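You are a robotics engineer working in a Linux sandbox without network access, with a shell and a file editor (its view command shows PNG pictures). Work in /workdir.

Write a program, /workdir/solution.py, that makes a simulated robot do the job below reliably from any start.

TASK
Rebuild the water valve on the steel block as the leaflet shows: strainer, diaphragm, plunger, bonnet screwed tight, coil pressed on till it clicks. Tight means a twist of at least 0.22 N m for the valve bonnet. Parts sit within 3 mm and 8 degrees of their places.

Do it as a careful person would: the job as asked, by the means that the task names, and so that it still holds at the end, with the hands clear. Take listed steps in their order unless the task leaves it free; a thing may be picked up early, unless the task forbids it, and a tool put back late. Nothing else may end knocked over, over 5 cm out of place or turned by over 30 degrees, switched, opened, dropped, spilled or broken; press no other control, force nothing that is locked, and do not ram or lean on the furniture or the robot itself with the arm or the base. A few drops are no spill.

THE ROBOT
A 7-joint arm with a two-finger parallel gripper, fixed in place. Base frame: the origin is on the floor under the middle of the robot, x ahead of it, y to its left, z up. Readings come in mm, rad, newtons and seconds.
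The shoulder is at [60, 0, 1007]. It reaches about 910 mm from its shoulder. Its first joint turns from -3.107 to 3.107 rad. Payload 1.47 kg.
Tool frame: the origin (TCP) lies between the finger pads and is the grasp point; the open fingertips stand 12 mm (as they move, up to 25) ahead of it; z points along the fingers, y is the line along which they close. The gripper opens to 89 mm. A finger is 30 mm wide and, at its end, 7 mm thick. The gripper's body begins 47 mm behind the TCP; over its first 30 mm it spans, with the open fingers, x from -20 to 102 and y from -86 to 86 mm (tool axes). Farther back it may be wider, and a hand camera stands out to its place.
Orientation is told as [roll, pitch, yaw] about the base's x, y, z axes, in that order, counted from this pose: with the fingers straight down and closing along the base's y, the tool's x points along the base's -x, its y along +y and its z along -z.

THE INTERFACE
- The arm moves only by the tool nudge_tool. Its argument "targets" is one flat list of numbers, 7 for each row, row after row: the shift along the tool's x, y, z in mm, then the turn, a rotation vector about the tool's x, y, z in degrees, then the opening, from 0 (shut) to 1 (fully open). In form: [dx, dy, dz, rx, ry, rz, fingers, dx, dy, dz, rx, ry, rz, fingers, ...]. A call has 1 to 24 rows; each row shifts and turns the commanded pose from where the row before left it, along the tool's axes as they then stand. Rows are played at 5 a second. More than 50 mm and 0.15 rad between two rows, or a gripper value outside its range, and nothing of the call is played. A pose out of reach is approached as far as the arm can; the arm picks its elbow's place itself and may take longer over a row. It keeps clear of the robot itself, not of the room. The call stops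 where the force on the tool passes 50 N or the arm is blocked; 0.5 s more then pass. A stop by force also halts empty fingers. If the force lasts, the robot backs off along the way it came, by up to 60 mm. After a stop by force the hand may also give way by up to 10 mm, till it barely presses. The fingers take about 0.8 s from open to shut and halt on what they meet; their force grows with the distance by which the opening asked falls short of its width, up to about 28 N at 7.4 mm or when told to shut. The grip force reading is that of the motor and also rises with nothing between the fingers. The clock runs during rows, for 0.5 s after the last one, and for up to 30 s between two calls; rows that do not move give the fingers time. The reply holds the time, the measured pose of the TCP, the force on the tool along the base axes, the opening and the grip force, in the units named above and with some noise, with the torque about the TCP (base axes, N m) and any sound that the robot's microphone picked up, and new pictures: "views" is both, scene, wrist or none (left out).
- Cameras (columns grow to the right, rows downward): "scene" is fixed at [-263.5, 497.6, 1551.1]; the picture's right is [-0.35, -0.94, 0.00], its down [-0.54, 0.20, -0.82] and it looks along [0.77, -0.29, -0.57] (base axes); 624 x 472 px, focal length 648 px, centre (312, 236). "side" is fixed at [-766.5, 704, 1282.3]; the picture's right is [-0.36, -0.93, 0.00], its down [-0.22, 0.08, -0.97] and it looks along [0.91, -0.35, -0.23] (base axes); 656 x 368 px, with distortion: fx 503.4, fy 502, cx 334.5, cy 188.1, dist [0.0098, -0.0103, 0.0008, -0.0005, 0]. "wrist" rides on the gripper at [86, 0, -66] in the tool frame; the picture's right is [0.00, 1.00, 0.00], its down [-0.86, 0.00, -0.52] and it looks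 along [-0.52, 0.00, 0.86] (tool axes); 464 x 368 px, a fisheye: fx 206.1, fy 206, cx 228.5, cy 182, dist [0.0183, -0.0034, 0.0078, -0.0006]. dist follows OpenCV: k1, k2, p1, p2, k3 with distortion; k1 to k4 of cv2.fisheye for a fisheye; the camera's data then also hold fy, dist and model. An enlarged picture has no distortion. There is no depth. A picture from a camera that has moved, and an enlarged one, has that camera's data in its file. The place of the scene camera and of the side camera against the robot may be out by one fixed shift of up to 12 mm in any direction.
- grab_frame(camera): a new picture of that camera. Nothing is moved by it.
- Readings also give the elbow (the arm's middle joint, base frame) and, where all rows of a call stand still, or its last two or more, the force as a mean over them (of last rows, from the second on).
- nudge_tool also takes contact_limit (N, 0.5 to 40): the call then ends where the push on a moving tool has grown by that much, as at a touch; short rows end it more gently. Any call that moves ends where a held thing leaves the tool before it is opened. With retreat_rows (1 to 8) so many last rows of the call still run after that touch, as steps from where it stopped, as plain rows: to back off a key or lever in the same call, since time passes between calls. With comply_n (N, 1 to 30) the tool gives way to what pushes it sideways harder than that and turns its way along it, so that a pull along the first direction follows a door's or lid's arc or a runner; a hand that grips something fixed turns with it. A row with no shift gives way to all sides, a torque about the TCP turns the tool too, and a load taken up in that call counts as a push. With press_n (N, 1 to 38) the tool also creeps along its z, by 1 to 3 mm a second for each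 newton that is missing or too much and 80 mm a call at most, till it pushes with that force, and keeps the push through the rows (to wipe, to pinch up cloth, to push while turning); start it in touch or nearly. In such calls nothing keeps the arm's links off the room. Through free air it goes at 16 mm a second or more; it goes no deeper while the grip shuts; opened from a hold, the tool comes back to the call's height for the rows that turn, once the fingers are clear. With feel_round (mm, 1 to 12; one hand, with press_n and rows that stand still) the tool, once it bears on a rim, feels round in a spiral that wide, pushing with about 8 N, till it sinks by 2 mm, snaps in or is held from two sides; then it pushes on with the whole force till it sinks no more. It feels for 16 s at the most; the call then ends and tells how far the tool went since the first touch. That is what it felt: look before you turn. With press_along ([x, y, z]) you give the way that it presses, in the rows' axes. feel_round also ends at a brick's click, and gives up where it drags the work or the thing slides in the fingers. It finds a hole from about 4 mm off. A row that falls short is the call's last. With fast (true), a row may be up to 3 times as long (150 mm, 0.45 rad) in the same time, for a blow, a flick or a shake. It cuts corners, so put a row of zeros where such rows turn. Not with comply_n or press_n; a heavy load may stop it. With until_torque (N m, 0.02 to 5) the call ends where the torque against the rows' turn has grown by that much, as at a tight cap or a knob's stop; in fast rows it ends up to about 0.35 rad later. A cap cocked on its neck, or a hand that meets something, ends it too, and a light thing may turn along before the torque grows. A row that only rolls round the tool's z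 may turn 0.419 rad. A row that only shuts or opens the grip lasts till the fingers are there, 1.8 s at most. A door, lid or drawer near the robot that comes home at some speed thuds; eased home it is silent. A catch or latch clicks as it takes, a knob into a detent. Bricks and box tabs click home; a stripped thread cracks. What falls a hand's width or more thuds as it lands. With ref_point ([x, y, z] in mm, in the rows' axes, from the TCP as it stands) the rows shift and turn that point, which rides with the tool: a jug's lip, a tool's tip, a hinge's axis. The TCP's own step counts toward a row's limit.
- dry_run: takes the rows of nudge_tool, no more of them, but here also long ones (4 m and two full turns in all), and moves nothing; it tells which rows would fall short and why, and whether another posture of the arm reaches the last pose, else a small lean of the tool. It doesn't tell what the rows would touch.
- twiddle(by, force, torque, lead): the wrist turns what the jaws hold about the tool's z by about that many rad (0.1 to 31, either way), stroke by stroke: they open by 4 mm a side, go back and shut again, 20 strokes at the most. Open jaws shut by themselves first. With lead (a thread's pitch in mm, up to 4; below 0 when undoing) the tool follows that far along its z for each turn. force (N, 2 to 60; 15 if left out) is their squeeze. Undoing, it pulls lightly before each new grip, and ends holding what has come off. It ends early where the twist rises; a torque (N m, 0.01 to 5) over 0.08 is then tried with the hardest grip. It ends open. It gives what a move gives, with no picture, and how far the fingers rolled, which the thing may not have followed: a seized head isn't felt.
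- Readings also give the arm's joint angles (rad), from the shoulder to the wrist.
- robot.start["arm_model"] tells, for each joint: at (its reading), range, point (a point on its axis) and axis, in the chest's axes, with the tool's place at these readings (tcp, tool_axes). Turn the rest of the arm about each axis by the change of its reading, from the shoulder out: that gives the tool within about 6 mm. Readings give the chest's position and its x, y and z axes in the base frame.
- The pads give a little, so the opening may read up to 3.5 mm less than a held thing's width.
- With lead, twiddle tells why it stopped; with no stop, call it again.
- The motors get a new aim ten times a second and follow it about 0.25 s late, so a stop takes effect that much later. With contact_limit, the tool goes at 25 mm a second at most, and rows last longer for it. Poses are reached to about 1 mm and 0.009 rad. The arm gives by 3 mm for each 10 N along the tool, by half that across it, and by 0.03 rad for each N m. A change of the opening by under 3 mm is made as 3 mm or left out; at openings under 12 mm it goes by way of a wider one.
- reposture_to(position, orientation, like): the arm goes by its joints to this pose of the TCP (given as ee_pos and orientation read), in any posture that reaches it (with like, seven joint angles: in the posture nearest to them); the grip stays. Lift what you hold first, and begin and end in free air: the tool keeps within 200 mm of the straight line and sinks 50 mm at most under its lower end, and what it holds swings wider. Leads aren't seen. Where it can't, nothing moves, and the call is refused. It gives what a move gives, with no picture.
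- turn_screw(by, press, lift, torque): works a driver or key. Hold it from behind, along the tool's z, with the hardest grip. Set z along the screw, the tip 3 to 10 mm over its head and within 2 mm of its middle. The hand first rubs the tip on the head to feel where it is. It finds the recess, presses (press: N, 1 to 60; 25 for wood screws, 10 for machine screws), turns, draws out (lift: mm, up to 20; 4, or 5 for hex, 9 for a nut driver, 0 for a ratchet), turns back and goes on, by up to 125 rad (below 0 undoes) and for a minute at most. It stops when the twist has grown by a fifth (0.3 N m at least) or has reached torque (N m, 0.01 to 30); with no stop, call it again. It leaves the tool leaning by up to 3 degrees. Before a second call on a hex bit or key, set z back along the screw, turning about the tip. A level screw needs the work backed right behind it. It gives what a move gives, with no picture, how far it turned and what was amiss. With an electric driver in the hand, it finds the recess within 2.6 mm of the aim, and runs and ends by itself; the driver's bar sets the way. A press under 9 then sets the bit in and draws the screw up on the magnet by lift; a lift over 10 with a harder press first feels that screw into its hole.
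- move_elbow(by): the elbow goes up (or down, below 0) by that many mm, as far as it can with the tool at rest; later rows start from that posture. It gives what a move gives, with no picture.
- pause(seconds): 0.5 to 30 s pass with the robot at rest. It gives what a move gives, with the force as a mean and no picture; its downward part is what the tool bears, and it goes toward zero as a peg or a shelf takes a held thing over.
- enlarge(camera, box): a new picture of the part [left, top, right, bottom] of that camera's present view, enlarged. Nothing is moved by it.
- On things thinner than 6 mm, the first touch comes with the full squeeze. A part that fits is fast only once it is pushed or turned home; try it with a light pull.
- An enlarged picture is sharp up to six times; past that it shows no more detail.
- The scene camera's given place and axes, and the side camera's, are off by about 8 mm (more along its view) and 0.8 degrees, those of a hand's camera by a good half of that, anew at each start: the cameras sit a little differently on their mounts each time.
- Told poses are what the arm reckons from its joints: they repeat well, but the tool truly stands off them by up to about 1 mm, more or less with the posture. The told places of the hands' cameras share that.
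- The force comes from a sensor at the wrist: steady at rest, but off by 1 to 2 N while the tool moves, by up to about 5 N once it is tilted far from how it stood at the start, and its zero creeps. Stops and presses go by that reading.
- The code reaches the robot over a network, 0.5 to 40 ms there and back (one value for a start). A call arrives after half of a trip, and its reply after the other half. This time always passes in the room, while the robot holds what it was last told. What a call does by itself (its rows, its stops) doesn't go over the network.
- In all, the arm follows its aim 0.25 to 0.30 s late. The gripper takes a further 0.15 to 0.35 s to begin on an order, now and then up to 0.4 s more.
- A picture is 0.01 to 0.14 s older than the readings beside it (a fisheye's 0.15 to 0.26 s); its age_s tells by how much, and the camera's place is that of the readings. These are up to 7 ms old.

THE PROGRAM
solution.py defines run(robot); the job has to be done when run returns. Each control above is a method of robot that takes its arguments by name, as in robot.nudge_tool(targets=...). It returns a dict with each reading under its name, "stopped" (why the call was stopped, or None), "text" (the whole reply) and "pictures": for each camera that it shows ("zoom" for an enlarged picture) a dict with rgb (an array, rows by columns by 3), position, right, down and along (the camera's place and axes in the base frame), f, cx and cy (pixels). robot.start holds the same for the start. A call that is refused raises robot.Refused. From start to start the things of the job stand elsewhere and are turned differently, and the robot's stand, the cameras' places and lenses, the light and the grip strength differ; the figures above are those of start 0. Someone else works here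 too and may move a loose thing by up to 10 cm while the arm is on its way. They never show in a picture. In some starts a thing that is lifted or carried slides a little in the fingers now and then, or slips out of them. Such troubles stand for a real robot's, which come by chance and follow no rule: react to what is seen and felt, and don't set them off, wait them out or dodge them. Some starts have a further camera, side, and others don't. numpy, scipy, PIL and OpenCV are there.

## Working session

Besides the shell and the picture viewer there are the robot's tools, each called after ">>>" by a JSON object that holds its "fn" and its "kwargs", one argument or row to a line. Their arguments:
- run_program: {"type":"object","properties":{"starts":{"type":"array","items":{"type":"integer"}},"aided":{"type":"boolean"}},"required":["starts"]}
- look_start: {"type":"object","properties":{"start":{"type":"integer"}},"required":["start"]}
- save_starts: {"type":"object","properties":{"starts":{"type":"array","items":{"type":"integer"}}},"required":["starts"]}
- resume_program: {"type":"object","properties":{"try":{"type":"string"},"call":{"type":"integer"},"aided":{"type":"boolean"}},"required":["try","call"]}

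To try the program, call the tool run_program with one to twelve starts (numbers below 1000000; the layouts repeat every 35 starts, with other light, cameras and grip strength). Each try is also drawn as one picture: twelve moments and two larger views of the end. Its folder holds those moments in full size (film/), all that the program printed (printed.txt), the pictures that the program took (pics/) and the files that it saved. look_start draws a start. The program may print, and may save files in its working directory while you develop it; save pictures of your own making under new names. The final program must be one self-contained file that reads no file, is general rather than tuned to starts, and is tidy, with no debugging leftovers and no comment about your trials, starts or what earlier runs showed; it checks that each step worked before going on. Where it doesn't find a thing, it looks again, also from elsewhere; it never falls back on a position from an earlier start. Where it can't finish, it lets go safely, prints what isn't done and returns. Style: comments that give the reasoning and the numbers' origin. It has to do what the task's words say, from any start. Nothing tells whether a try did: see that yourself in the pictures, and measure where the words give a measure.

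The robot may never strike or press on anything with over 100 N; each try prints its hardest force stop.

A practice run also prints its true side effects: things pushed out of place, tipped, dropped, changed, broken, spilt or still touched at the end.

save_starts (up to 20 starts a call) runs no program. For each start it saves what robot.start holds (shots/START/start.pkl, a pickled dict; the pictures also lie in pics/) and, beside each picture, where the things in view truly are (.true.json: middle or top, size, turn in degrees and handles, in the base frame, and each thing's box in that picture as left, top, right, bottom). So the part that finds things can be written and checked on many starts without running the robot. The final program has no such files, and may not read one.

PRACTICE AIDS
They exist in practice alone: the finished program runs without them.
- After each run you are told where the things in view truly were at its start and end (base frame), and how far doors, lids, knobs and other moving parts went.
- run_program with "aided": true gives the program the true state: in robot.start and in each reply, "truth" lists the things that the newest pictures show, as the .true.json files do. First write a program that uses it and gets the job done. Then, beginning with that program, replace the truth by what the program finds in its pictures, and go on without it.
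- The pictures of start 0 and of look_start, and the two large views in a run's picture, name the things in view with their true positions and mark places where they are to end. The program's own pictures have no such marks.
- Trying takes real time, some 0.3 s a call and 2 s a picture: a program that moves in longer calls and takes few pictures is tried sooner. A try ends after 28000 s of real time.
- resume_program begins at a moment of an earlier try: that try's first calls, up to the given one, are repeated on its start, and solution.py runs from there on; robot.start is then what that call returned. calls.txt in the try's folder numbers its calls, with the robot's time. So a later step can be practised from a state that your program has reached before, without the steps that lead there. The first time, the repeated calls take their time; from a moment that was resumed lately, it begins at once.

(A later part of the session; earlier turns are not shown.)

```bash
cd /workdir; cat src/4_*.py src/5_*.py
```

```text
# ---------------------------------------------------------------- the arm

LINK_RADIUS = 65.0  # the links show up to 50 mm in the fixed cameras' pictures; the rest is margin


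class Joints:
    """The arm's own model, to know beforehand where its joints and links would go."""

    def __init__(self, start):
        model = start["arm_model"]
        self.chest = pose_of(start["chest position"], np.array(start["chest axes"], float).T)
        self.at, self.limits = np.array(model["at"]), np.array(model["range"])
        self.points, self.axes = np.array(model["point"], float), unit(np.array(model["axis"], float))
        self.tool = pose_of(model["tcp"], np.array(model["tool_axes"], float).T)
        self.shoulder = carry(self.chest, self.points[0])
        self.span = norm(self.points[3] - self.points[1]) + norm(self.points[5] - self.points[3])

    def forward(self, angles):
        pose, points, axes = self.chest, [], []
        for point, axis, change in zip(self.points, self.axes, angles - self.at):
            points.append(carry(pose, point))
            axes.append(pose[:3, :3] @ axis)
            step = turn(*axis * change)
            step[:3, 3] = point - step[:3, :3] @ point
            pose = pose @ step
        return pose @ self.tool, np.array(points), np.array(axes)

    @staticmethod
    def skeleton(tool, points, axes):
        """Points of the elbow, forearm and wrist such that every link stays within LINK_RADIUS of one.

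        The forearm runs along joint 5's axis. It hangs on the elbow by a bracket that stands 110 mm out
        along joint 4's axis, and at its other end bends aside to reach round joint 6.
        """
        forearm = points[5] - np.outer(np.arange(0, 340, 55), axes[4])
        bracket = np.array([points[3], (points[3] + forearm[5]) / 2, forearm[5], forearm[4]])
        bracket -= np.outer([60, 60, 60, 30], axes[3])
        bend = np.vstack([forearm[:2] + side * axes[5] for side in (-45, 45)])
        return np.vstack([points[2:4], bracket, forearm, bend, carry(tool, np.outer([-170, -225, -280], UP))])

    def solve(self, angles, goal):
        """The angles and the skeleton that give this pose with the least change, or None.

        Straight, the arm is neither exact nor stiff, so the last 3 mm of its span stay unused.
        """
        for _ in range(25):
            tool, points, axes = self.forward(angles)
            # A turn counts as the way that it makes at 250 mm, the hand's length.
            error = np.r_[goal[:3, 3] - tool[:3, 3], 250 * cv2.Rodrigues(goal[:3, :3] @ tool[:3, :3].T)[0][:, 0]]
            if norm(error) < 1:
                bent = norm(points[5] - points[1]) < self.span - 3
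                return (angles, self.skeleton(tool, points, axes)) if bent else None
            slopes = np.c_[np.cross(axes, tool[:3, 3] - points), 250 * axes].T
            change = slopes.T @ np.linalg.solve(slopes @ slopes.T + 25 * np.eye(6), error)
            angles = angles + change * min(1, 0.5 / np.abs(change).max())
        return None

    def unwound(self, pose):
        """The angles for a pose with the elbow up and joint 3 near zero, or None."""
        outward = heading(pose[:3, 3] - self.shoulder)
        solved = self.solve(np.array([outward, 0.2, 0, 1.8, 0, 1.2, wrap(outward - np.pi - split(pose)[0])]), pose)
        return solved and solved[0]

    def allowed(self, angles, spare=0.0):
        """Clear of the joints' ends, and of a straight wrist, through which joints 5 and 7 would spin."""
        within = np.abs(angles - self.limits.mean(1)) < np.ptp(self.limits, axis=1) / 2 - 0.15 - spare
        return within.all() and angles[5] > 0.2 + spare


def split(pose):
    """A tool pose as its yaw and the tilt (a rotation vector in the base's axes) that follows the yaw."""
    z, w = Rotation.from_matrix(pose[:3, :3] @ FINGERS_DOWN).as_quat()[2:]
    yaw = 2 * np.arctan2(z, w)
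    return yaw, rotvec(pose @ inv(tool_pose((0, 0, 0), yaw)))


def tool_pose(position, yaw, tilt=(0, 0, 0)):
    return shift(*position) @ turn(*tilt) @ turn(z=yaw) @ pose_of((0, 0, 0), FINGERS_DOWN)


def between(start, goal, step=35.0, swing=0.14, long_way=False):
    """Poses along the straight line to the goal, at most step mm and swing rad apart."""
    (yaw, tilt), (last_yaw, last_tilt) = split(start), split(goal)
    way, spin = goal[:3, 3] - start[:3, 3], wrap(last_yaw - yaw)
    spin -= 2 * np.pi * np.sign(spin) * long_way
    count = int(max(norm(way) / step, (abs(spin) + norm(last_tilt - tilt)) / swing)) + 1
    return [tool_pose(start[:3, 3] + t * way, yaw + t * spin, tilt + t * (last_tilt - tilt))
            for t in np.arange(1, count + 1) / count]


class Arm:
    """The robot's controls in terms of poses."""

    def __init__(self, robot):
        self.robot, self.joints = robot, Joints(robot.start)
        self.mend, self.heard, self.dropped = np.eye(4), "", False
        self.read(robot.start)
        self.lens = View(robot.start["pictures"]["wrist"])
        self.mount = inv(self.tool) @ self.lens.told
        self.aim, self.opening = self.tool, min(self.width, FULL_OPENING)

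    def read(self, reply):
        axes = Rotation.from_euler("xyz", reply["orientation"]).as_matrix() @ FINGERS_DOWN
        self.tool, self.angles = pose_of(reply["ee_pos"], axes), np.array(reply["joint angles"])
        self.width, self.torque = reply["width"], np.array(reply["ft_torque"])
        self.heard += str(reply.get("heard") or "")
        self.dropped |= "left the tool" in (reply["stopped"] or "")
        return reply["stopped"]

    def play(self, poses, **limits):
        """Goes through the poses. Returns why the arm stopped early, or None."""
        for first in range(0, len(poses), 24):
            rows = []
            for pose in poses[first:first + 24]:
                # The robot rounds each row's shift to 0.1 mm; what that leaves out goes into the next row.
                step = inv(self.aim) @ pose
                shifts, turns = np.round(step[:3, 3], 1), np.round(rotvec(step) / DEG, 2)
                self.aim = self.aim @ nudged([*shifts, *turns * DEG])
                rows += [*shifts, *turns, self.opening / FULL_OPENING]
            stopped = self.read(self.robot.nudge_tool(targets=[float(x) for x in rows], **limits))
            if stopped:
                self.aim = self.tool
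                return stopped
        return None

    def move(self, poses):
        """A move through free air that ends at rest, so that readings and pictures agree."""
        stopped = self.play(poses + poses[-1:] * 2)
        if stopped:
            raise Upset(f"the move was stopped ({stopped})")
        # Rows count from the robot's own aim. Beyond its usual error, that aim is not where ours is.
        gap = inv(self.aim) @ self.tool
        if norm(gap[:3, 3]) > 1.5 or norm(rotvec(gap)) > 0.012:
            self.aim = self.tool

    def feel(self, *goals, force, step=2.0):
        """Creeps through the goals till the push has grown by force. Returns whether it did."""
        poses = [pose for a, b in zip((self.aim, *goals), goals) for pose in between(a, b, step)]
        stopped = self.play(poses, contact_limit=force)
        if stopped and "as much as was asked" not in stopped:
            raise Upset(f"the move was stopped ({stopped})")
        return bool(stopped)

    def raise_elbow(self):
        """Loops of the hand let the elbow drift sideways, and joints 1 and 3 towards their ends.

        Joint 2 keeps its sign as the elbow rises. With the wrong sign, joint 3 would go to its end and not to zero.
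        """
        up = self.joints.unwound(self.aim)
        if abs(self.angles[2]) > 0.45 and abs(self.angles[1]) > 0.25 and up is not None and up[1] * self.angles[1] > 0:
            with suppress(self.robot.Refused):
                self.read(self.robot.move_elbow(by=250))
            self.move([self.aim])

    def reposture(self, goal):
        """Raises the elbow, and goes by the joints to the goal in the unwound posture."""
        angles = Rotation.from_matrix(goal[:3, :3] @ FINGERS_DOWN).as_euler("xyz")
        with suppress(self.robot.Refused):
            self.read(self.robot.move_elbow(by=250))
        with suppress(self.robot.Refused):
            self.read(self.robot.reposture_to(position=goal[:3, 3].tolist(), orientation=angles.tolist(),
                                              like=self.joints.unwound(goal).tolist()))
            self.aim = goal
        self.move([self.aim])

    def back_off(self, distance):
        """Draws the hand back along the fingers, as far of the distance as the arm reaches."""
        poses = between(self.aim, self.aim @ shift(z=-distance), 6)
        self.move([self.aim] + [pose for pose in poses if self.joints.solve(self.angles, pose)])

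    def corrected(self, goal):
        """The aim that brings the tool, as it now stands off its aim, to the goal."""
        return shift(*self.aim[:3, 3] - self.tool[:3, 3]) @ goal

    def got_to(self, poses):
        """Which pose of a turn the tool has come to."""
        return np.argmin([norm(rotvec(inv(pose) @ self.tool)) for pose in poses])

    def set_opening(self, opening):
        self.opening = float(np.clip(opening, 0, FULL_OPENING))
        self.play([self.aim])

    def view(self, picture):
        return View(picture, self.mend, Thing("fingers", finger_boxes(self.width) + HAND_BOXES[:1], pose=self.tool))

    def look(self):
        return self.view(self.robot.grab_frame(camera="wrist")["pictures"]["wrist"])

    def zoom(self, point, radius):
        """An enlarged picture of what lies within radius of the point."""
        camera = self.tool @ self.mount @ self.mend
        middle = self.lens.project(np.asarray(point), camera)
        half = np.clip(self.lens.focal[0] * radius / norm(point - camera[:3, 3]), 24, 125)
        middle = np.clip(middle, half, self.lens.size - half)
        box = [int(x) for x in (*middle - half, *middle + half)]
        return self.view(self.robot.enlarge(camera="wrist", box=box)["pictures"]["zoom"])


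# ---------------------------------------------------------------- the bench

OVERVIEW = 335.0  # TCP over the table at which the fingertips clear a standing A3 leaflet
SURE = 0.55  # share of its edges that must show for a thing to count as found: chance gives up to a third
SEEN = 0.42  # the share for a thing that is partly hidden, or whose shiny walls drown its edges
CERTAIN = 0.64  # the share that no look-alike gives: an empty seat's rings are good for 0.53, its part for 0.7 at least


def asides(lean):
    """The ways in which a hand may lean: away from the robot, or 1 rad to either side of that."""
    return (0, 1, -1) if lean else (0,)


class Bench:
    """What stands where, how it is found, and how the hand gets about without touching it."""

    def __init__(self, robot):
        self.robot, self.arm = robot, Arm(robot)
        self.body, self.board, self.parts = valve_body(), parts_board(), valve_parts()
        self.table = self.leaflet = self.clutter = self.lost_at = None
        self.fitted = self.body.riders  # the parts that sit in the valve
        self.valve_lost = False
        # The part in the fingers, and its pose in the tool's frame: now, and when it was gripped or last slid.
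        self.held = self.in_hand = self.as_gripped = self.held_width = self.taken_from = None

    # Getting about

    def things(self, *but):
        everything = [self.body, self.board, self.leaflet, *self.parts]
        return [thing for thing in everything if thing and thing.pose is not None and thing not in but]

    def screens(self, *but):
        """The things that may hide another's edges, and whose places are known well enough to say where."""
        return self.things(self.board, self.leaflet, *but)

    def distance(self, points, *but):
        """From each point to the nearest thing; what is held does not count."""
        gaps = [points[..., 2] - self.table] + [thing.distance(points) for thing in self.things(self.held, *but)]
        if self.clutter is not None:
            gaps.append(self.clutter.query(points, distance_upper_bound=150)[0] - 25)
        return np.min(gaps, axis=0)

    def clearance(self, poses, opening, *but, load=np.zeros((0, 3))):
        """The hand's least distance from everything at each pose, with a load given in the tool's frame."""
        skin = np.vstack([hand_skin(opening), load])
        return self.distance(np.array([carry(pose, skin) for pose in poses]), *but).min(1)

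    def links_clear(self, skeleton):
        return self.distance(skeleton).min() > LINK_RADIUS

    def reachable(self, pose, planned=False):
        """Whether the arm can hold a pose, whichever way the wrist rolls there.

        By the time a planned pose is needed the elbow will have moved, so it must leave some to spare.
        """
        further = shift(*5 * planned * unit(pose[:3, 3] - self.arm.joints.shoulder))
        solved = self.arm.joints.solve(self.arm.angles, further @ pose)
        if solved is None or not self.links_clear(solved[1]):
            return False
        return self.arm.joints.allowed(np.r_[solved[0][:6], wrap(solved[0][6])], 0.4 * planned)

    def drawn_in(self, pose):
        """The pose, brought nearer to the robot as far as it must be to be reached."""
        inward = unit((self.arm.joints.shoulder - pose[:3, 3]) * (1, 1, 0))
        for mm in range(0, 200, 15):
            if self.arm.joints.solve(self.arm.angles, shift(*inward * mm) @ pose):
                return shift(*inward * (mm + 10 * (mm > 0))) @ pose
        return pose

    def passable(self, poses):
        angles, joints = self.arm.angles, self.arm.joints
        free = False  # the arm may start close to a joint's end, but must not go back there
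        for pose in poses:
            solved = joints.solve(angles, pose)
            if solved is None or not self.links_clear(solved[1]) or free and not joints.allowed(solved[0]):
                return False
            angles, free = solved[0], joints.allowed(solved[0])
        return free

    def load(self):
        return carry(self.in_hand, self.held.skin) if self.held else np.zeros((0, 3))

    def headroom(self, pose):
        """How far the hand and its load are above the tallest of the things that may be pushed into their way."""
        tops = [self.table + part.height + BOARD_FLOOR for part in self.parts if part is not self.held]
        tops += [carry(part.pose, part.skin)[:, 2].max() for part in self.fitted]
        return carry(pose, np.vstack([hand_skin(self.arm.width), self.load()]))[:, 2].min() - max(tops)

    def route(self, goal, opening):
        """The legs of the lowest clear way to the goal (up, across, down), or None. Low, as a part may drop."""
        start, load = self.arm.aim, self.load()
        here, there = self.clearance([start, goal], opening, load=load)
        if there < 2 or not self.reachable(goal):
            return None
        margin, rooms = min(15, here - 1, there - 1), (self.headroom(start), self.headroom(goal))
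        levels = [5, 20, max(*rooms, 35), 70, 130, OVERVIEW - 95]
        if norm((goal - start)[:2, 3]) < 20 and norm(rotvec(inv(start) @ goal)) < 0.4:
            levels.insert(0, min(rooms))  # a small correction needs no climb
        for level in levels:
            raised = [self.drawn_in(shift(z=level - room) @ pose) if level > room + 0.5 else pose
                      for pose, room in zip((start, goal), rooms)]
            stops = [start, *raised, goal]
            for long_way in False, True:
                legs = [between(stops[i], stops[i + 1], long_way=long_way and i == 1) for i in range(3)]
                fine = [between(stops[i], stops[i + 1], 12, 0.1, long_way and i == 1) for i in range(3)]
                if self.passable(sum(legs, [])):
                    if self.clearance(sum(fine, []), opening, load=load).min() > margin:
                        return legs
                    break
        return None

    def travel(self, goal):
        """Goes to the goal. Returns False, unmoved, if there is no clear way."""
        arm, legs = self.arm, self.route(goal, self.arm.width)
        if legs is None:
            return False
        for leg in legs:
            step = inv(arm.aim) @ leg[-1]
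            # Going down among things, it feels its way. A big turn would upset the force's reading.
            if self.headroom(leg[-1]) < min(30, self.headroom(arm.aim) - 1) and norm(rotvec(step)) < 0.4:
                if arm.feel(*leg, force=8, step=5):
                    raise Upset("the hand met something on its way down")
                arm.move(leg[-1:])
            elif norm(step[:3, 3]) > 0.1 or norm(rotvec(step)) > 0.001:
                arm.move(leg)
        if self.headroom(goal) > 0 and not self.held:
            arm.raise_elbow()
        return True

    def unwind(self):
        """Joints 1 and 3 can wind up against each other.

        With the upper arm upright they share one axis. So from there, high over the table,
        they unwind on a short way inward while the rest of the arm hardly moves.
        """
        arm, shoulder = self.arm, self.arm.joints.shoulder
        if abs(arm.angles[2]) > 0.8:
            outward, roll = heading(arm.aim[:3, 3] - shoulder), np.clip(arm.angles[6], -2, 2)
            foot = shift(*shoulder[:2], self.table + OVERVIEW + 30) @ turn(z=outward)
            poses = [foot @ tool_pose((radius, 0, 0), -np.pi - roll) for radius in range(340, 560, 10)]
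            upright = np.argmin([abs(arm.joints.unwound(pose)[1]) for pose in poses])
            if self.travel(poses[upright]):
                arm.reposture(poses[max(upright - 5, 0)])

    def viewpoint(self, point, distance, roll, lean=0.0, aside=0.0):
        """A tool pose that shows the point clear of the fingers.

        roll is about the last joint's angle. The tool leans so as to point away from the robot,
        which gains reach, or aside of that way.
        """
        outward = heading(point - self.arm.joints.shoulder)
        tilt = carry(turn(z=outward + aside), np.array([0, -lean, 0]))
        pose = tool_pose((0, 0, 0), outward - np.pi - roll, tilt)
        # The picture is free from 20 degrees behind the tool's z to the fingers at 40: aim at the middle.
        seen = CAMERA_AT + distance * np.array([-np.sin(10 * DEG), 0, np.cos(10 * DEG)])
        return self.drawn_in(shift(*point - carry(pose, seen)) @ pose)

    def visit(self, viewpoints):
        """Goes to the first of the poses that has a clear way to it and, being only for a look, room to spare."""
        return any(self.clearance([pose], self.arm.width)[0] > 15 and self.travel(pose) for pose in viewpoints)

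    def go_look(self, point, distance, roll, lean=0.0):
        """Returns False, unmoved, if there is no clear way to such a viewpoint."""
        return self.visit(self.viewpoint(point, distance, roll, lean, aside) for aside in asides(lean))

    def rolls(self):
        """Rolls of the wrist to look with: the present one first, then ever more different ones."""
        now = np.clip(self.arm.angles[6], -2.5, 2.5)
        return [now] + sorted(np.linspace(-2.4, 2.4, 5), key=lambda roll: abs(abs(roll - now) - 1.8))

    # Finding the board, the block and the leaflet

    def locate_board(self):
        """From the start's pictures, else from a sweep of the hand round the robot."""
        arm, pictures = self.arm, self.robot.start["pictures"]
        views = [View(pictures[name]) for name in ("wrist", "scene", "side") if name in pictures]
        shoulder = arm.joints.shoulder
        first = heading(arm.tool[:3, 3] - shoulder)
        height = max(arm.tool[2, 3], shoulder[2]) + 90
        for swing in 0, 0.5, 1.0, 0.4, -0.2, -0.7, -1.2, None:
            for view in views:
                self.board.pose = find_board(view)
                if self.board.pose is not None and norm(self.board.pose[:3, 3] - shoulder) < 1000:
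                    self.table = self.board.pose[2, 3]
                    return
            if swing is not None:
                arm.move(between(arm.aim, shift(z=height - arm.aim[2, 3]) @ arm.aim))
                place = np.r_[carry(turn(z=first + swing), np.array([420, 0, 0]))[:2] + shoulder[:2], height]
                roll = np.clip(arm.angles[6], -1.8, 1.8)
                arm.move(between(arm.aim, tool_pose(place, first + swing - np.pi - roll)))
                views = [arm.look(), View(self.robot.grab_frame(camera="scene")["pictures"]["scene"])]
        raise GiveUp("the parts board is nowhere to be seen")

    def overview(self, point):
        """Two stereo pairs, facing opposite ways, from high over the point."""
        arm, pairs = self.arm, []
        rise = self.table + OVERVIEW - arm.aim[2, 3]
        if rise > 0 and self.leaflet is None:
            arm.move(between(arm.aim, self.drawn_in(shift(z=rise) @ arm.aim)))
        self.unwind()
        for roll in sorted((-np.pi / 2, np.pi / 2), key=lambda r: abs(r - arm.angles[6])):
            pose = self.viewpoint(np.r_[point[:2], self.table], 400, roll)
            if self.travel(self.drawn_in(shift(z=self.table + OVERVIEW - pose[2, 3]) @ pose)):
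                first = arm.look()
                inward = unit((arm.joints.shoulder - arm.aim[:3, 3]) * (1, 1, 0))
                arm.move(between(arm.aim, shift(*35 * inward) @ arm.aim))
                pairs.append((first, arm.look()))
        return pairs

    def map_obstacles(self, pairs):
        """Whatever stands taller than the valve's own things is to be kept clear of."""
        points = np.vstack([np.zeros((0, 3))] + [stereo_points(*pair) for pair in pairs])
        points = points[(points[:, 2] > self.table + 20) & (points[:, 2] < self.table + OVERVIEW - 60)]
        for thing in self.body, self.board:
            if thing.pose is not None:
                aside = norm((points - thing.pose[:3, 3])[:, :2], axis=1)
                points = points[(thing.distance(points) > 25) & (aside > 90)]
        self.leaflet = leaning_sheet(points, self.table, self.board.pose[:3, 3])
        points = points[points[:, 2] > self.table + 75]
        if self.leaflet:
            points = points[self.leaflet.distance(points) > 15]
        if len(points):  # a lone point is a mismatch
            points = points[cKDTree(points).query_ball_point(points, 25, return_length=True) > 4]
        self.clutter = cKDTree(points) if len(points) else None

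    def lookouts(self, point):
        """Overviews from over the point, and then from further round it."""
        for offset in (0, 0), (0, 200), (150, 0), (0, -200), (-150, 0):
            yield self.overview(point[:2] + offset)

    def find_body(self, views):
        """Searches the table for the steel block and checks the best finds from above. Returns its pose or None."""
        stances, found = [turn(z=yaw) for yaw in circle(48)[:24]], []
        for view in views:
            cells = np.r_[view.eye[:2], self.table] + grid(490, 140)
            cells = cells[view.inside(view.project(cells), 20)]
            cells = cells[norm(cells - self.arm.joints.shoulder, axis=1) < 950]
            for _, guess in search(view, self.body, stances, cells, 70, 7)[:3]:
                for flip in 0, np.pi:  # the block alone looks the same both ways round
                    found.append(fit([view], self.body, guess @ turn(z=flip), [8, 8, 12, .01, .01, .08], 8))
        for guess, _ in sorted(found, key=lambda entry: -entry[1])[:4]:
            height = self.arm.tool[2, 3] + 66 - guess[2, 3]
            if self.go_look(guess[:3, 3], height, self.rolls()[0]):
                view = self.arm.zoom(guess[:3, 3], 130)
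                pose, share = max((self.refit_body(view, guess @ turn(z=flip)) for flip in (0, np.pi)),
                                  key=lambda entry: entry[1])
                if share > SURE:
                    return shift(*pose[:3, 3]) @ turn(z=heading(pose[:3, 0]))
        return None

    def refit_body(self, view, guess):
        """The body's pose in one view, from a guess that may be some 20 mm and 8 degrees out."""
        stances = [pose_of((0, 0, dz), guess[:3, :3]) @ turn(z=0.04 * k) for dz in (-12, 0, 12) for k in range(-3, 4)]
        others = self.screens(self.body)
        for _, guess in search(view, self.body, stances, [guess[:3, 3]], 27, 3, others):
            return fit([view], self.body, guess, [8, 8, 8, .012, .012, .05], 4, others)
        return guess, 0.0

    def calibrate(self):
        """Finds how the camera really sits on the hand: the block must be in one place from all sides.

        Rolling the wrist shows the camera's place across the tool, leaning it the place along it.
        """
        arm, body, matches = self.arm, self.body, []
        middle = carry(body.pose, np.array([-10, 0, 40]))
        side = np.sign(arm.angles[6]) or 1
        for roll, lean, distance in ((2.3, 0, 210), (1.5, 28, 170), (0.5, 0, 160), (-0.5, 28, 170),
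                                     (-1.4, 14, 200), (-2.3, 0, 165)):
            if self.go_look(middle, distance, side * roll, lean * DEG):
                view = arm.zoom(middle, 80)
                pose, share = self.refit_body(view, body.pose)
                if share < SEEN:
                    raise Upset("the valve is not where it was")
                matches.append(Match(view, body, pose, 1.5))
        if len(matches) < 4:
            raise Upset("there are too few clear views of the valve")

        def misses(values):
            return [match.misses(body.pose @ nudged(values[:6]), nudged(values[6:])) for match in matches]

        # The block lies flat on the table; the mount is good to some 8 mm and half a degree.
        doubt, values = np.array([20, 20, 20, 1e-4, 1e-4, .05, 8, 8, 8, .015, .015, .015]), np.zeros(12)
        for noise in 40, 10, 3, 2:
            values = adjust(lambda v: np.concatenate(misses(v)), doubt, values, noise)
        # The arm's own error leaves up to 1 mm between the views; twice that means that the block was moved.
        if any(np.percentile(np.abs(px), 75) > 2 * m.view.scale(middle) for px, m in zip(misses(values), matches)):
            raise Upset("the views of the valve do not agree")
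        body.pose = body.pose @ nudged(values[:6])
        arm.mend[:] = arm.mend @ nudged(values[6:])
        self.table = self.board.pose[2, 3] = body.pose[2, 3]

    def get_bearings(self):
        self.arm.set_opening(FULL_OPENING)
        self.arm.raise_elbow()
        if self.board.pose is None:
            self.locate_board()
        pairs, self.body.pose = [], None
        for fresh in self.lookouts(self.board.pose[:3, 3]):
            pairs += fresh
            for first, _ in fresh:  # seen from straight above, the board tells the table's height better
                pose = find_board(first)
                if pose is not None and norm(pose[:2, 3] - self.board.pose[:2, 3]) < 150:
                    self.board.pose, self.table = pose, pose[2, 3]
            self.map_obstacles(pairs)
            self.body.pose = self.find_body([first for first, _ in fresh])
            if self.body.pose is not None:
                self.calibrate()
                return self.map_obstacles(pairs)
        raise GiveUp("the valve on its steel block is nowhere to be seen")
```

```bash
cd /workdir; cat src/6_*.py
```

```text
# ---------------------------------------------------------------- finding the parts

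SEAT_DOUBT = [2, 2, 2, .06, .06, .1]  # how far a part that was put in may be off its seat, along and round x, y, z
SMALL = 25.0  # the size under which a part has rings much like those of an empty seat


def level_frame(pose):
    """The frame of a lying part: z along its axis, y level, x downward."""
    y = unit(np.cross(UP, pose[:3, 2]))
    return pose_of(pose[:3, 3], np.c_[np.cross(y, pose[:3, 2]), y, pose[:3, 2]])


def is_lying(pose):
    return abs(pose[2, 2]) < 0.8


def spaced(poses, gap):
    """Those of the poses that are not within gap of an earlier one."""
    kept = []
    for pose in poses:
        if all(norm((pose - other)[:2, 3]) > gap for other in kept):
            kept.append(pose)
    return kept


class Finder(Bench):
    """Finds and measures the parts: loose, in the fingers, and in the valve."""

    def loose(self):
        return [part for part in self.parts if part not in self.fitted and part is not self.held]

    def ground(self, point):
        """The height of what lies under a point: the board's floor, the valve's foot, the block or the table."""
        for thing, slab in (self.board, 0), (self.body, 1), (self.body, 0):
            box, (x, y, _) = thing.solids[slab], carry(inv(thing.pose), point)
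            if box.low[0] < x < box.high[0] and box.low[1] < y < box.high[1]:
                return self.table + box.high[2]
        return self.table

    def ports(self):
        """The floors of the inlet and the chamber, where a part that falls may be caught."""
        return [self.body.pose @ part.seat for part in self.parts[:2]]

    def fit_resting(self, view, part, guess, reach):
        """Fits a part that keeps its stance and its height: that fixes its distance from one camera."""
        others = self.screens(part)
        if is_lying(guess):
            return fit([view], part, guess, [.5, 3, 3, .15, .04, .3], reach, others, level_frame(guess))
        return fit([view], part, guess, [3, 3, .3, .015, .015, .1], reach, others)

    def turn_key(self, view, part, pose, others):
        """The pose turned about the part's axis to where its tab or terminal, faint as it is, shows best."""
        turned = [pose @ spin for spin in part.spins(2)]
        return max(turned, key=lambda guess: evidence(view, part.key, guess, others, miss=0.5))

    def close_up(self, part, pose):
        return self.arm.zoom(part.middle(pose), part.size + 16)

    def measure(self, part, guess, view=None):
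        """A close look at a loose part within 8 mm of the guess. Returns its pose and share."""
        view, middle = view or self.close_up(part, guess), part.middle(guess)
        others = self.screens(part)
        yaws = (-.2, -.1, 0, .1, .2) if is_lying(guess) else (0,)
        stances = [turn(z=yaw) @ shift(*-middle) @ guess @ spin for yaw in yaws for spin in part.spins(20)]
        tries = [self.fit_resting(view, part, pose, 1.5)
                 for _, pose in [(0, guess)] + search(view, part, stances, [middle], 8, 1, others)]
        pose, share = max(tries, key=lambda entry: entry[1])
        if part.repeat:
            tries = [self.fit_resting(view, part, self.turn_key(view, part, way, others), 1.0)
                     for way in part.ways_up(pose)]
            pose, share = max(tries, key=lambda entry: evidence(view, part, entry[0], others, miss=1))
        if share < SURE:  # a part that fell may be propped on something
            propped, better = fit([view], part, pose, [2, 2, 2, .15, .15, .15], 2.5, others, shift(*middle))
            pose, share = (propped, better) if better > SURE + 0.05 else (pose, share)
        return pose, share

    def fit_any_way(self, views, part, floor):
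        """The pose and share of a part that is propped or wedged near a point of the floor: every tilt is tried.

        Among so many tries some fit the rings of other things. So the part's colour must show
        where it should, and a part that has none must at least be clear of those things.
        """
        def refit(guess):
            return fit(views, part, guess, [3, 3, 3, .15, .15, .15], 2, others, shift(*part.middle(guess)))

        def likely(guess):
            if not part.colour:
                return self.distance(carry(guess, part.skin), part).min() > -2
            shown = [view.read(mask, view.traced(part.paint, guess, others)[1]) for view, mask in zip(views, masks)]
            return np.hstack(shown).sum() > 2 + 0.6 * np.hstack(shown).size

        masks = [view.colour(part.colour) for view in views if part.colour]
        others, tries = self.screens(part), []
        for tip in range(0, 181, 15):
            for _, pose in search(views[0], part, part.stances(tip), [floor], 12, 1.5, others):
                middle = part.middle(pose)
                sight = np.outer((1, 0, 0), unit(middle - views[0].eye))
                for view in views[1:]:  # this one tells where the part is along the first one's line of sight
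                    for _, pose in search(view, part, [shift(*-middle) @ pose], [middle], 24, 1.5, others, sight):
                        middle = part.middle(pose)
                pose, share = refit(pose)
                if part.repeat and share > SEEN:
                    pose, share = refit(self.turn_key(views[0], part, pose, others))
                if likely(pose):
                    tries.append((sum(evidence(view, part, pose, others, miss=1) for view in views), pose, share))
        return max(tries, key=lambda entry: entry[0])[1:] if tries else (shift(*floor), 0.0)

    def check_stance(self, part, views, poses):
        """Height and lean were taken for granted in each view's pose. Two views together tell them."""
        middle = crossing([view.eye for view in views], [part.middle(pose) for pose in poses])
        guess = shift(*middle - part.middle(poses[-1])) @ poses[-1]
        pose, share = fit(views, part, guess, [2, 2, 2, .1, .1, .1], 1.5, self.screens(part), shift(*middle))
        # The two views are good to about 0.7 mm and 1.5 degrees; it takes three times that to count.
        rise, lean = part.middle(pose)[2] - part.middle(poses[-1])[2], norm(pose[:3, 2] - poses[-1][:3, 2])
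        if share > SEEN and (abs(rise) > 2.1 or lean > 4.5 * DEG):
            part.pose = pose
            raise Upset(f"the {part.name} does not rest as it seemed to")

    def cells_for(self, part, view, centre):
        """The squares of ground, 35 mm wide, on which the view may show the part."""
        cells = np.r_[centre[:2], self.table] + grid(175, 35)
        cells = cells[view.inside(view.project(cells)) & (norm(cells - self.arm.joints.shoulder, axis=1) < 900)]
        if part.colour:
            side = int(45 * view.scale(centre))
            amount = cv2.boxFilter(view.colour(part.colour).astype(np.float32), -1, (side, side))
            cells = cells[view.read(amount, view.project(cells + 15 * UP)) > 0.005]
        return [np.r_[cell[:2], height] for cell in cells
                for height in {self.ground(cell + corner) for corner in grid(35, 35)}]

    def leads(self, part, tip, view, cells, wide):
        """Where a view may show the part in one stance, each as (worth, pose)."""
        others, wood = self.screens(part), wide.colour("wood")
        step = 2.5 if part.size < SMALL else 3.5
        for score, pose in search(view, part, part.stances(tip), cells, 17.5, step, others)[:12]:
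            skin = carry(pose, part.skin)
            grounded = abs(skin[:, 2].min() - self.ground(part.middle(pose))) < 2
            wooden = wide.read(wood, wide.project(skin)).mean() > 0.6  # the empty socket has rings like a plunger
            if grounded and not wooden and all(other.distance(skin).min() > -3 for other in others):
                pose, share = self.fit_resting(view, part, pose, 2.5)
                yield score + share - part.doubt_at(pose), pose

    def hunt(self, part, wide, centre, tiled=False):
        """Searches a wide view for a part in every stance, and checks the best leads close up.

        Tiled, it searches up to nine enlarged pieces of that view, which is slower but shows three times as much.
        """
        cells = np.reshape(self.cells_for(part, wide, centre), (-1, 3))
        tiles = np.round((cells - centre)[:, :2] / 140) * tiled
        groups = [cells[(tiles == tile).all(1)] for tile in np.unique(tiles, axis=0)]
        views = [self.arm.zoom(group.mean(0), 70 + part.size) if tiled else wide for group in groups]
        finds = []
        for tip in (0, *part.tips):
            leads = [lead for view, group in zip(views, groups) for lead in self.leads(part, tip, view, group, wide)]
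            leads.sort(key=lambda entry: -entry[0])
            for guess in spaced([pose for worth, pose in leads if worth > 0.6], 6)[:3]:
                pose, share = self.measure(part, guess)
                finds.append((share - part.doubt_at(pose), pose))
                if finds[-1][0] > CERTAIN:
                    return pose
        # It may rest in none of its usual ways: where it half fitted, or in the valve.
        finds.sort(key=lambda entry: -entry[0])
        middles = [part.middle(pose) for share, pose in finds if tiled or share > SEEN]
        floors = spaced([shift(*middle[:2], self.ground(middle)) for middle in middles], 12)[:4]
        for floor in [pose[:3, 3] for pose in floors + self.ports() * tiled]:
            if wide.inside(wide.project(floor)):
                pose, share = self.fit_any_way([self.close_up(part, shift(*floor))], part, floor)
                if share - part.doubt_at(pose) > CERTAIN:
                    return pose
        return finds[0][1] if finds and finds[0][0] > SEEN else None

    def review(self, view, centre):
        """Checks every loose part that is in plain view, and hunts for the missing ones."""
        for part in self.loose():
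            if part.pose is not None and view.inside(view.project(part.middle()), 20):
                shown = view.traced(part, part.pose, self.screens(part))[0]
                if len(shown) > 0.6 * len(part.outline(part.pose, view.eye)):
                    pose, share = self.fit_resting(view, part, part.pose, 1.5)
                    if share < SURE:
                        pose, share = self.measure(part, part.pose)
                    part.pose = pose if share > SEEN else None
        # The plunger's rings would match the bigger parts too, so those are ruled out first.
        for part in sorted(self.loose(), key=lambda part: (not part.colour, -part.size)):
            if part.pose is None:
                part.pose = self.hunt(part, view, centre)

    def track_board(self, view):
        """The outline gives its place, the socket which way round it lies. If that is hidden, as it was."""
        def worth(pose):
            share = fit([view], self.board, pose, [3, 3, .1, 0, 0, 0], 3, self.screens())[1]
            return share + 0.1 * pose[:3, 0] @ self.board.pose[:3, 0]

        board = find_board(view, self.table)
        if board is not None:
            self.board.pose = max(board, board @ turn(z=np.pi), key=worth)

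    def survey(self, part):
        """Looks from more and more places till the part is found."""
        board, body = self.board.pose[:3, 3], self.body.pose[:3, 3]
        last = board if part.pose is None and self.lost_at is None else self.lost_at
        last = np.r_[(part.middle() if part.pose is not None else last)[:2], self.table]
        first = board if norm(last - board) < 130 else last
        wider = [(board + body) / 2 + carry(turn(z=angle), np.array([240, 0, 0])) for angle in circle(6)]
        for count, centre in enumerate([first, first, board, body, (board + body) / 2, *wider]):
            if any(self.go_look(centre, 280, roll) for roll in self.rolls()[count % 2:]):
                view = self.arm.zoom(centre, 185)
                self.track_board(view)
                self.review(view, centre)
                if part.pose is None:
                    part.pose = self.hunt(part, view, centre, tiled=True)
            if part.pose is not None and (count or all(other.pose is not None for other in self.loose())):
                return
        raise Upset(f"the {part.name} is nowhere to be seen")

    def track_body(self, radius=80):
        """Measures the valve afresh in this posture of the arm, whose own small errors then cancel."""
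        view, others = self.arm.zoom(self.body.pose[:3, 3] + 30 * UP, radius), self.screens(self.body)
        pose, share = fit([view], self.body, self.body.pose, [1.5, 1.5, .3, 0, 0, .01], 2.5, others)
        if share < SURE:
            moved, better = self.refit_body(view, self.body.pose)
            if better > share + 0.1:
                # Sliding it along the line of sight onto the table takes out what one view cannot tell.
                ray = moved[:3, 3] - view.eye
                moved = shift(*ray * (self.table - moved[2, 3]) / ray[2]) @ moved
                pose, share = fit([view], self.body, moved, [1.5, 1.5, .3, .005, .005, .01], 2.5, others)
        if share < SEEN:
            self.valve_lost = True
            raise Upset("the valve is not where it was")
        self.move_body(pose)

    def refind_body(self):
        for fresh in self.lookouts(self.body.pose[:3, 3]):
            pose = self.find_body([first for first, _ in fresh])
            if pose is not None:
                self.valve_lost = False
                self.move_body(pose)
                return self.track_body(130)
        raise GiveUp("the valve on its steel block is nowhere to be seen")

    def move_body(self, pose):
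        """The block stays flat on the table, and what is fitted goes with it."""
        pose = shift(*pose[:2, 3], self.table) @ turn(z=heading(pose[:3, 0]))
        for part in self.fitted:
            part.pose = pose @ inv(self.body.pose) @ part.pose
        self.body.pose = pose

    def holding(self):
        """Whether the grip is still the one that was taken; a soft part creeps by a few tenths."""
        return not self.arm.dropped and abs(self.arm.width - self.held_width) < 2

    def see_in_hand(self):
        """Measures how the held part sits between the pads.

        One camera tells little along its line of sight. So the part is taken to be as it was gripped,
        unless its picture has clearly changed as it would by sliding down the pads and swinging about y.
        """
        arm, part = self.arm, self.held
        guess = arm.tool @ self.as_gripped
        view = self.close_up(part, guess)
        across = unit(np.cross(arm.tool[:3, 1], -UP))
        down = np.cross(across, arm.tool[:3, 1])
        pads = pose_of(carry(arm.tool, (fingertip(arm.width) - 8) * UP), np.c_[across, arm.tool[:3, 1], down])
        others, spin = self.screens(part, self.body), 0.05 if part.repeat > np.pi else 0.01
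        pose, share = fit([view], part, guess, [.6, 1, .3, .008, .012, spin], 1.5, others, pads)
        plane = np.array([0.15 * across, down, pads[:3, 1]])  # 2 mm up to 18 mm down, and 1.5 mm across
        for swings, doubt in ([0], .012), (range(-28, 29, 4), .05):  # the simpler change first
            stances = [turn(*pads[:3, 1] * swing * DEG) @ shift(*-pads[:3, 3]) @ guess for swing in swings]
            for _, slid in search(view, part, stances, [pads[:3, 3] + 8 * down], 10.5, 1, others, plane):
                slid, better = fit([view], part, slid, [.4, 1, 2, .008, doubt, spin], 1.5, others, pads)
                change = view.project(carry(slid, part.skin)) - view.project(carry(pose, part.skin))
                if better > share + 0.08 and norm(change, axis=1).mean() > view.scale(pads[:3, 3]):
                    pose, share, self.as_gripped = slid, better, inv(arm.tool) @ slid
        if share < 0.3 or not self.holding():
            raise Upset(f"the {part.name} is not as it was in the fingers")
        part.pose, self.in_hand = pose, inv(arm.tool) @ pose

    def fit_seated(self, views, part, home):
        """The pose and share of a part that is at home, or up to 8 mm above it, or turned, or upside down."""
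        others = self.screens(part)
        tries = [fit(views, part, shift(z=rise) @ home, SEAT_DOUBT, 2.5, others) for rise in (0, 3, 7)]
        pose, share = max(tries, key=lambda entry: entry[1])
        if part.repeat:
            # It was the right way up when it was taken, so the other way must fit clearly better to count.
            for way, lead in zip(part.ways_up(pose), (0, 0.08)):
                turned, better = fit(views, part, self.turn_key(views[0], part, way, others), SEAT_DOUBT, 2.5, others)
                pose, share = (turned, better) if better > share + lead else (pose, share)
        return pose, share

    def seated(self, part, seat, turn_limit):
        """Whether the part is at this pose in the body's frame, judged from two sides.

        If it is found near there, its pose is kept either way.
        """
        arm, views = self.arm, []
        part.pose = self.body.pose @ seat
        middle = part.middle()
        # One view from above and a slanting one. It takes some 28 degrees between them to tell the height.
        for distance, lean in (170, 0), (150, 30 * DEG):
            poses = [self.viewpoint(middle, distance, roll, lean, aside)
                     for roll, aside in product(self.rolls(), asides(lean))]
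            for view in views:
                poses.sort(key=lambda pose: max(unit(carry(pose, CAMERA_AT) - middle) @ unit(view.eye - middle),
                                                np.cos(28 * DEG)))
            if not self.visit(poses):
                raise Upset(f"there is no clear view of the {part.name}")
            before = self.body.pose
            self.track_body(95)
            for view in views:  # the earlier view keeps its place against the valve
                view.told = self.body.pose @ inv(before) @ view.told
            views.append(arm.zoom(part.middle(self.body.pose @ seat), part.size + 12))
        home = self.body.pose @ seat
        pose, share = self.fit_seated(views, part, home)
        found = share > (CERTAIN if part.size < SMALL else SEEN)
        if not found:
            pose, share = self.fit_any_way(views, part, home[:3, 3])
            found = share > CERTAIN
        part.pose, self.lost_at = pose if found else None, home[:3, 3]
        off = inv(home) @ pose
        x, y, z = part.middle(off) - part.middle(np.eye(4))
        turned = part.repeat and abs(wrap(heading(off[:3, 0]), part.repeat)) > turn_limit
        # Two thirds of the task's 3 mm and 8 degrees; the rest is left for the error of measuring.
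        return found and np.hypot(x, y) < 2 and -3 < z < 2 and tilt_of(off) < 5.3 * DEG and not turned
```

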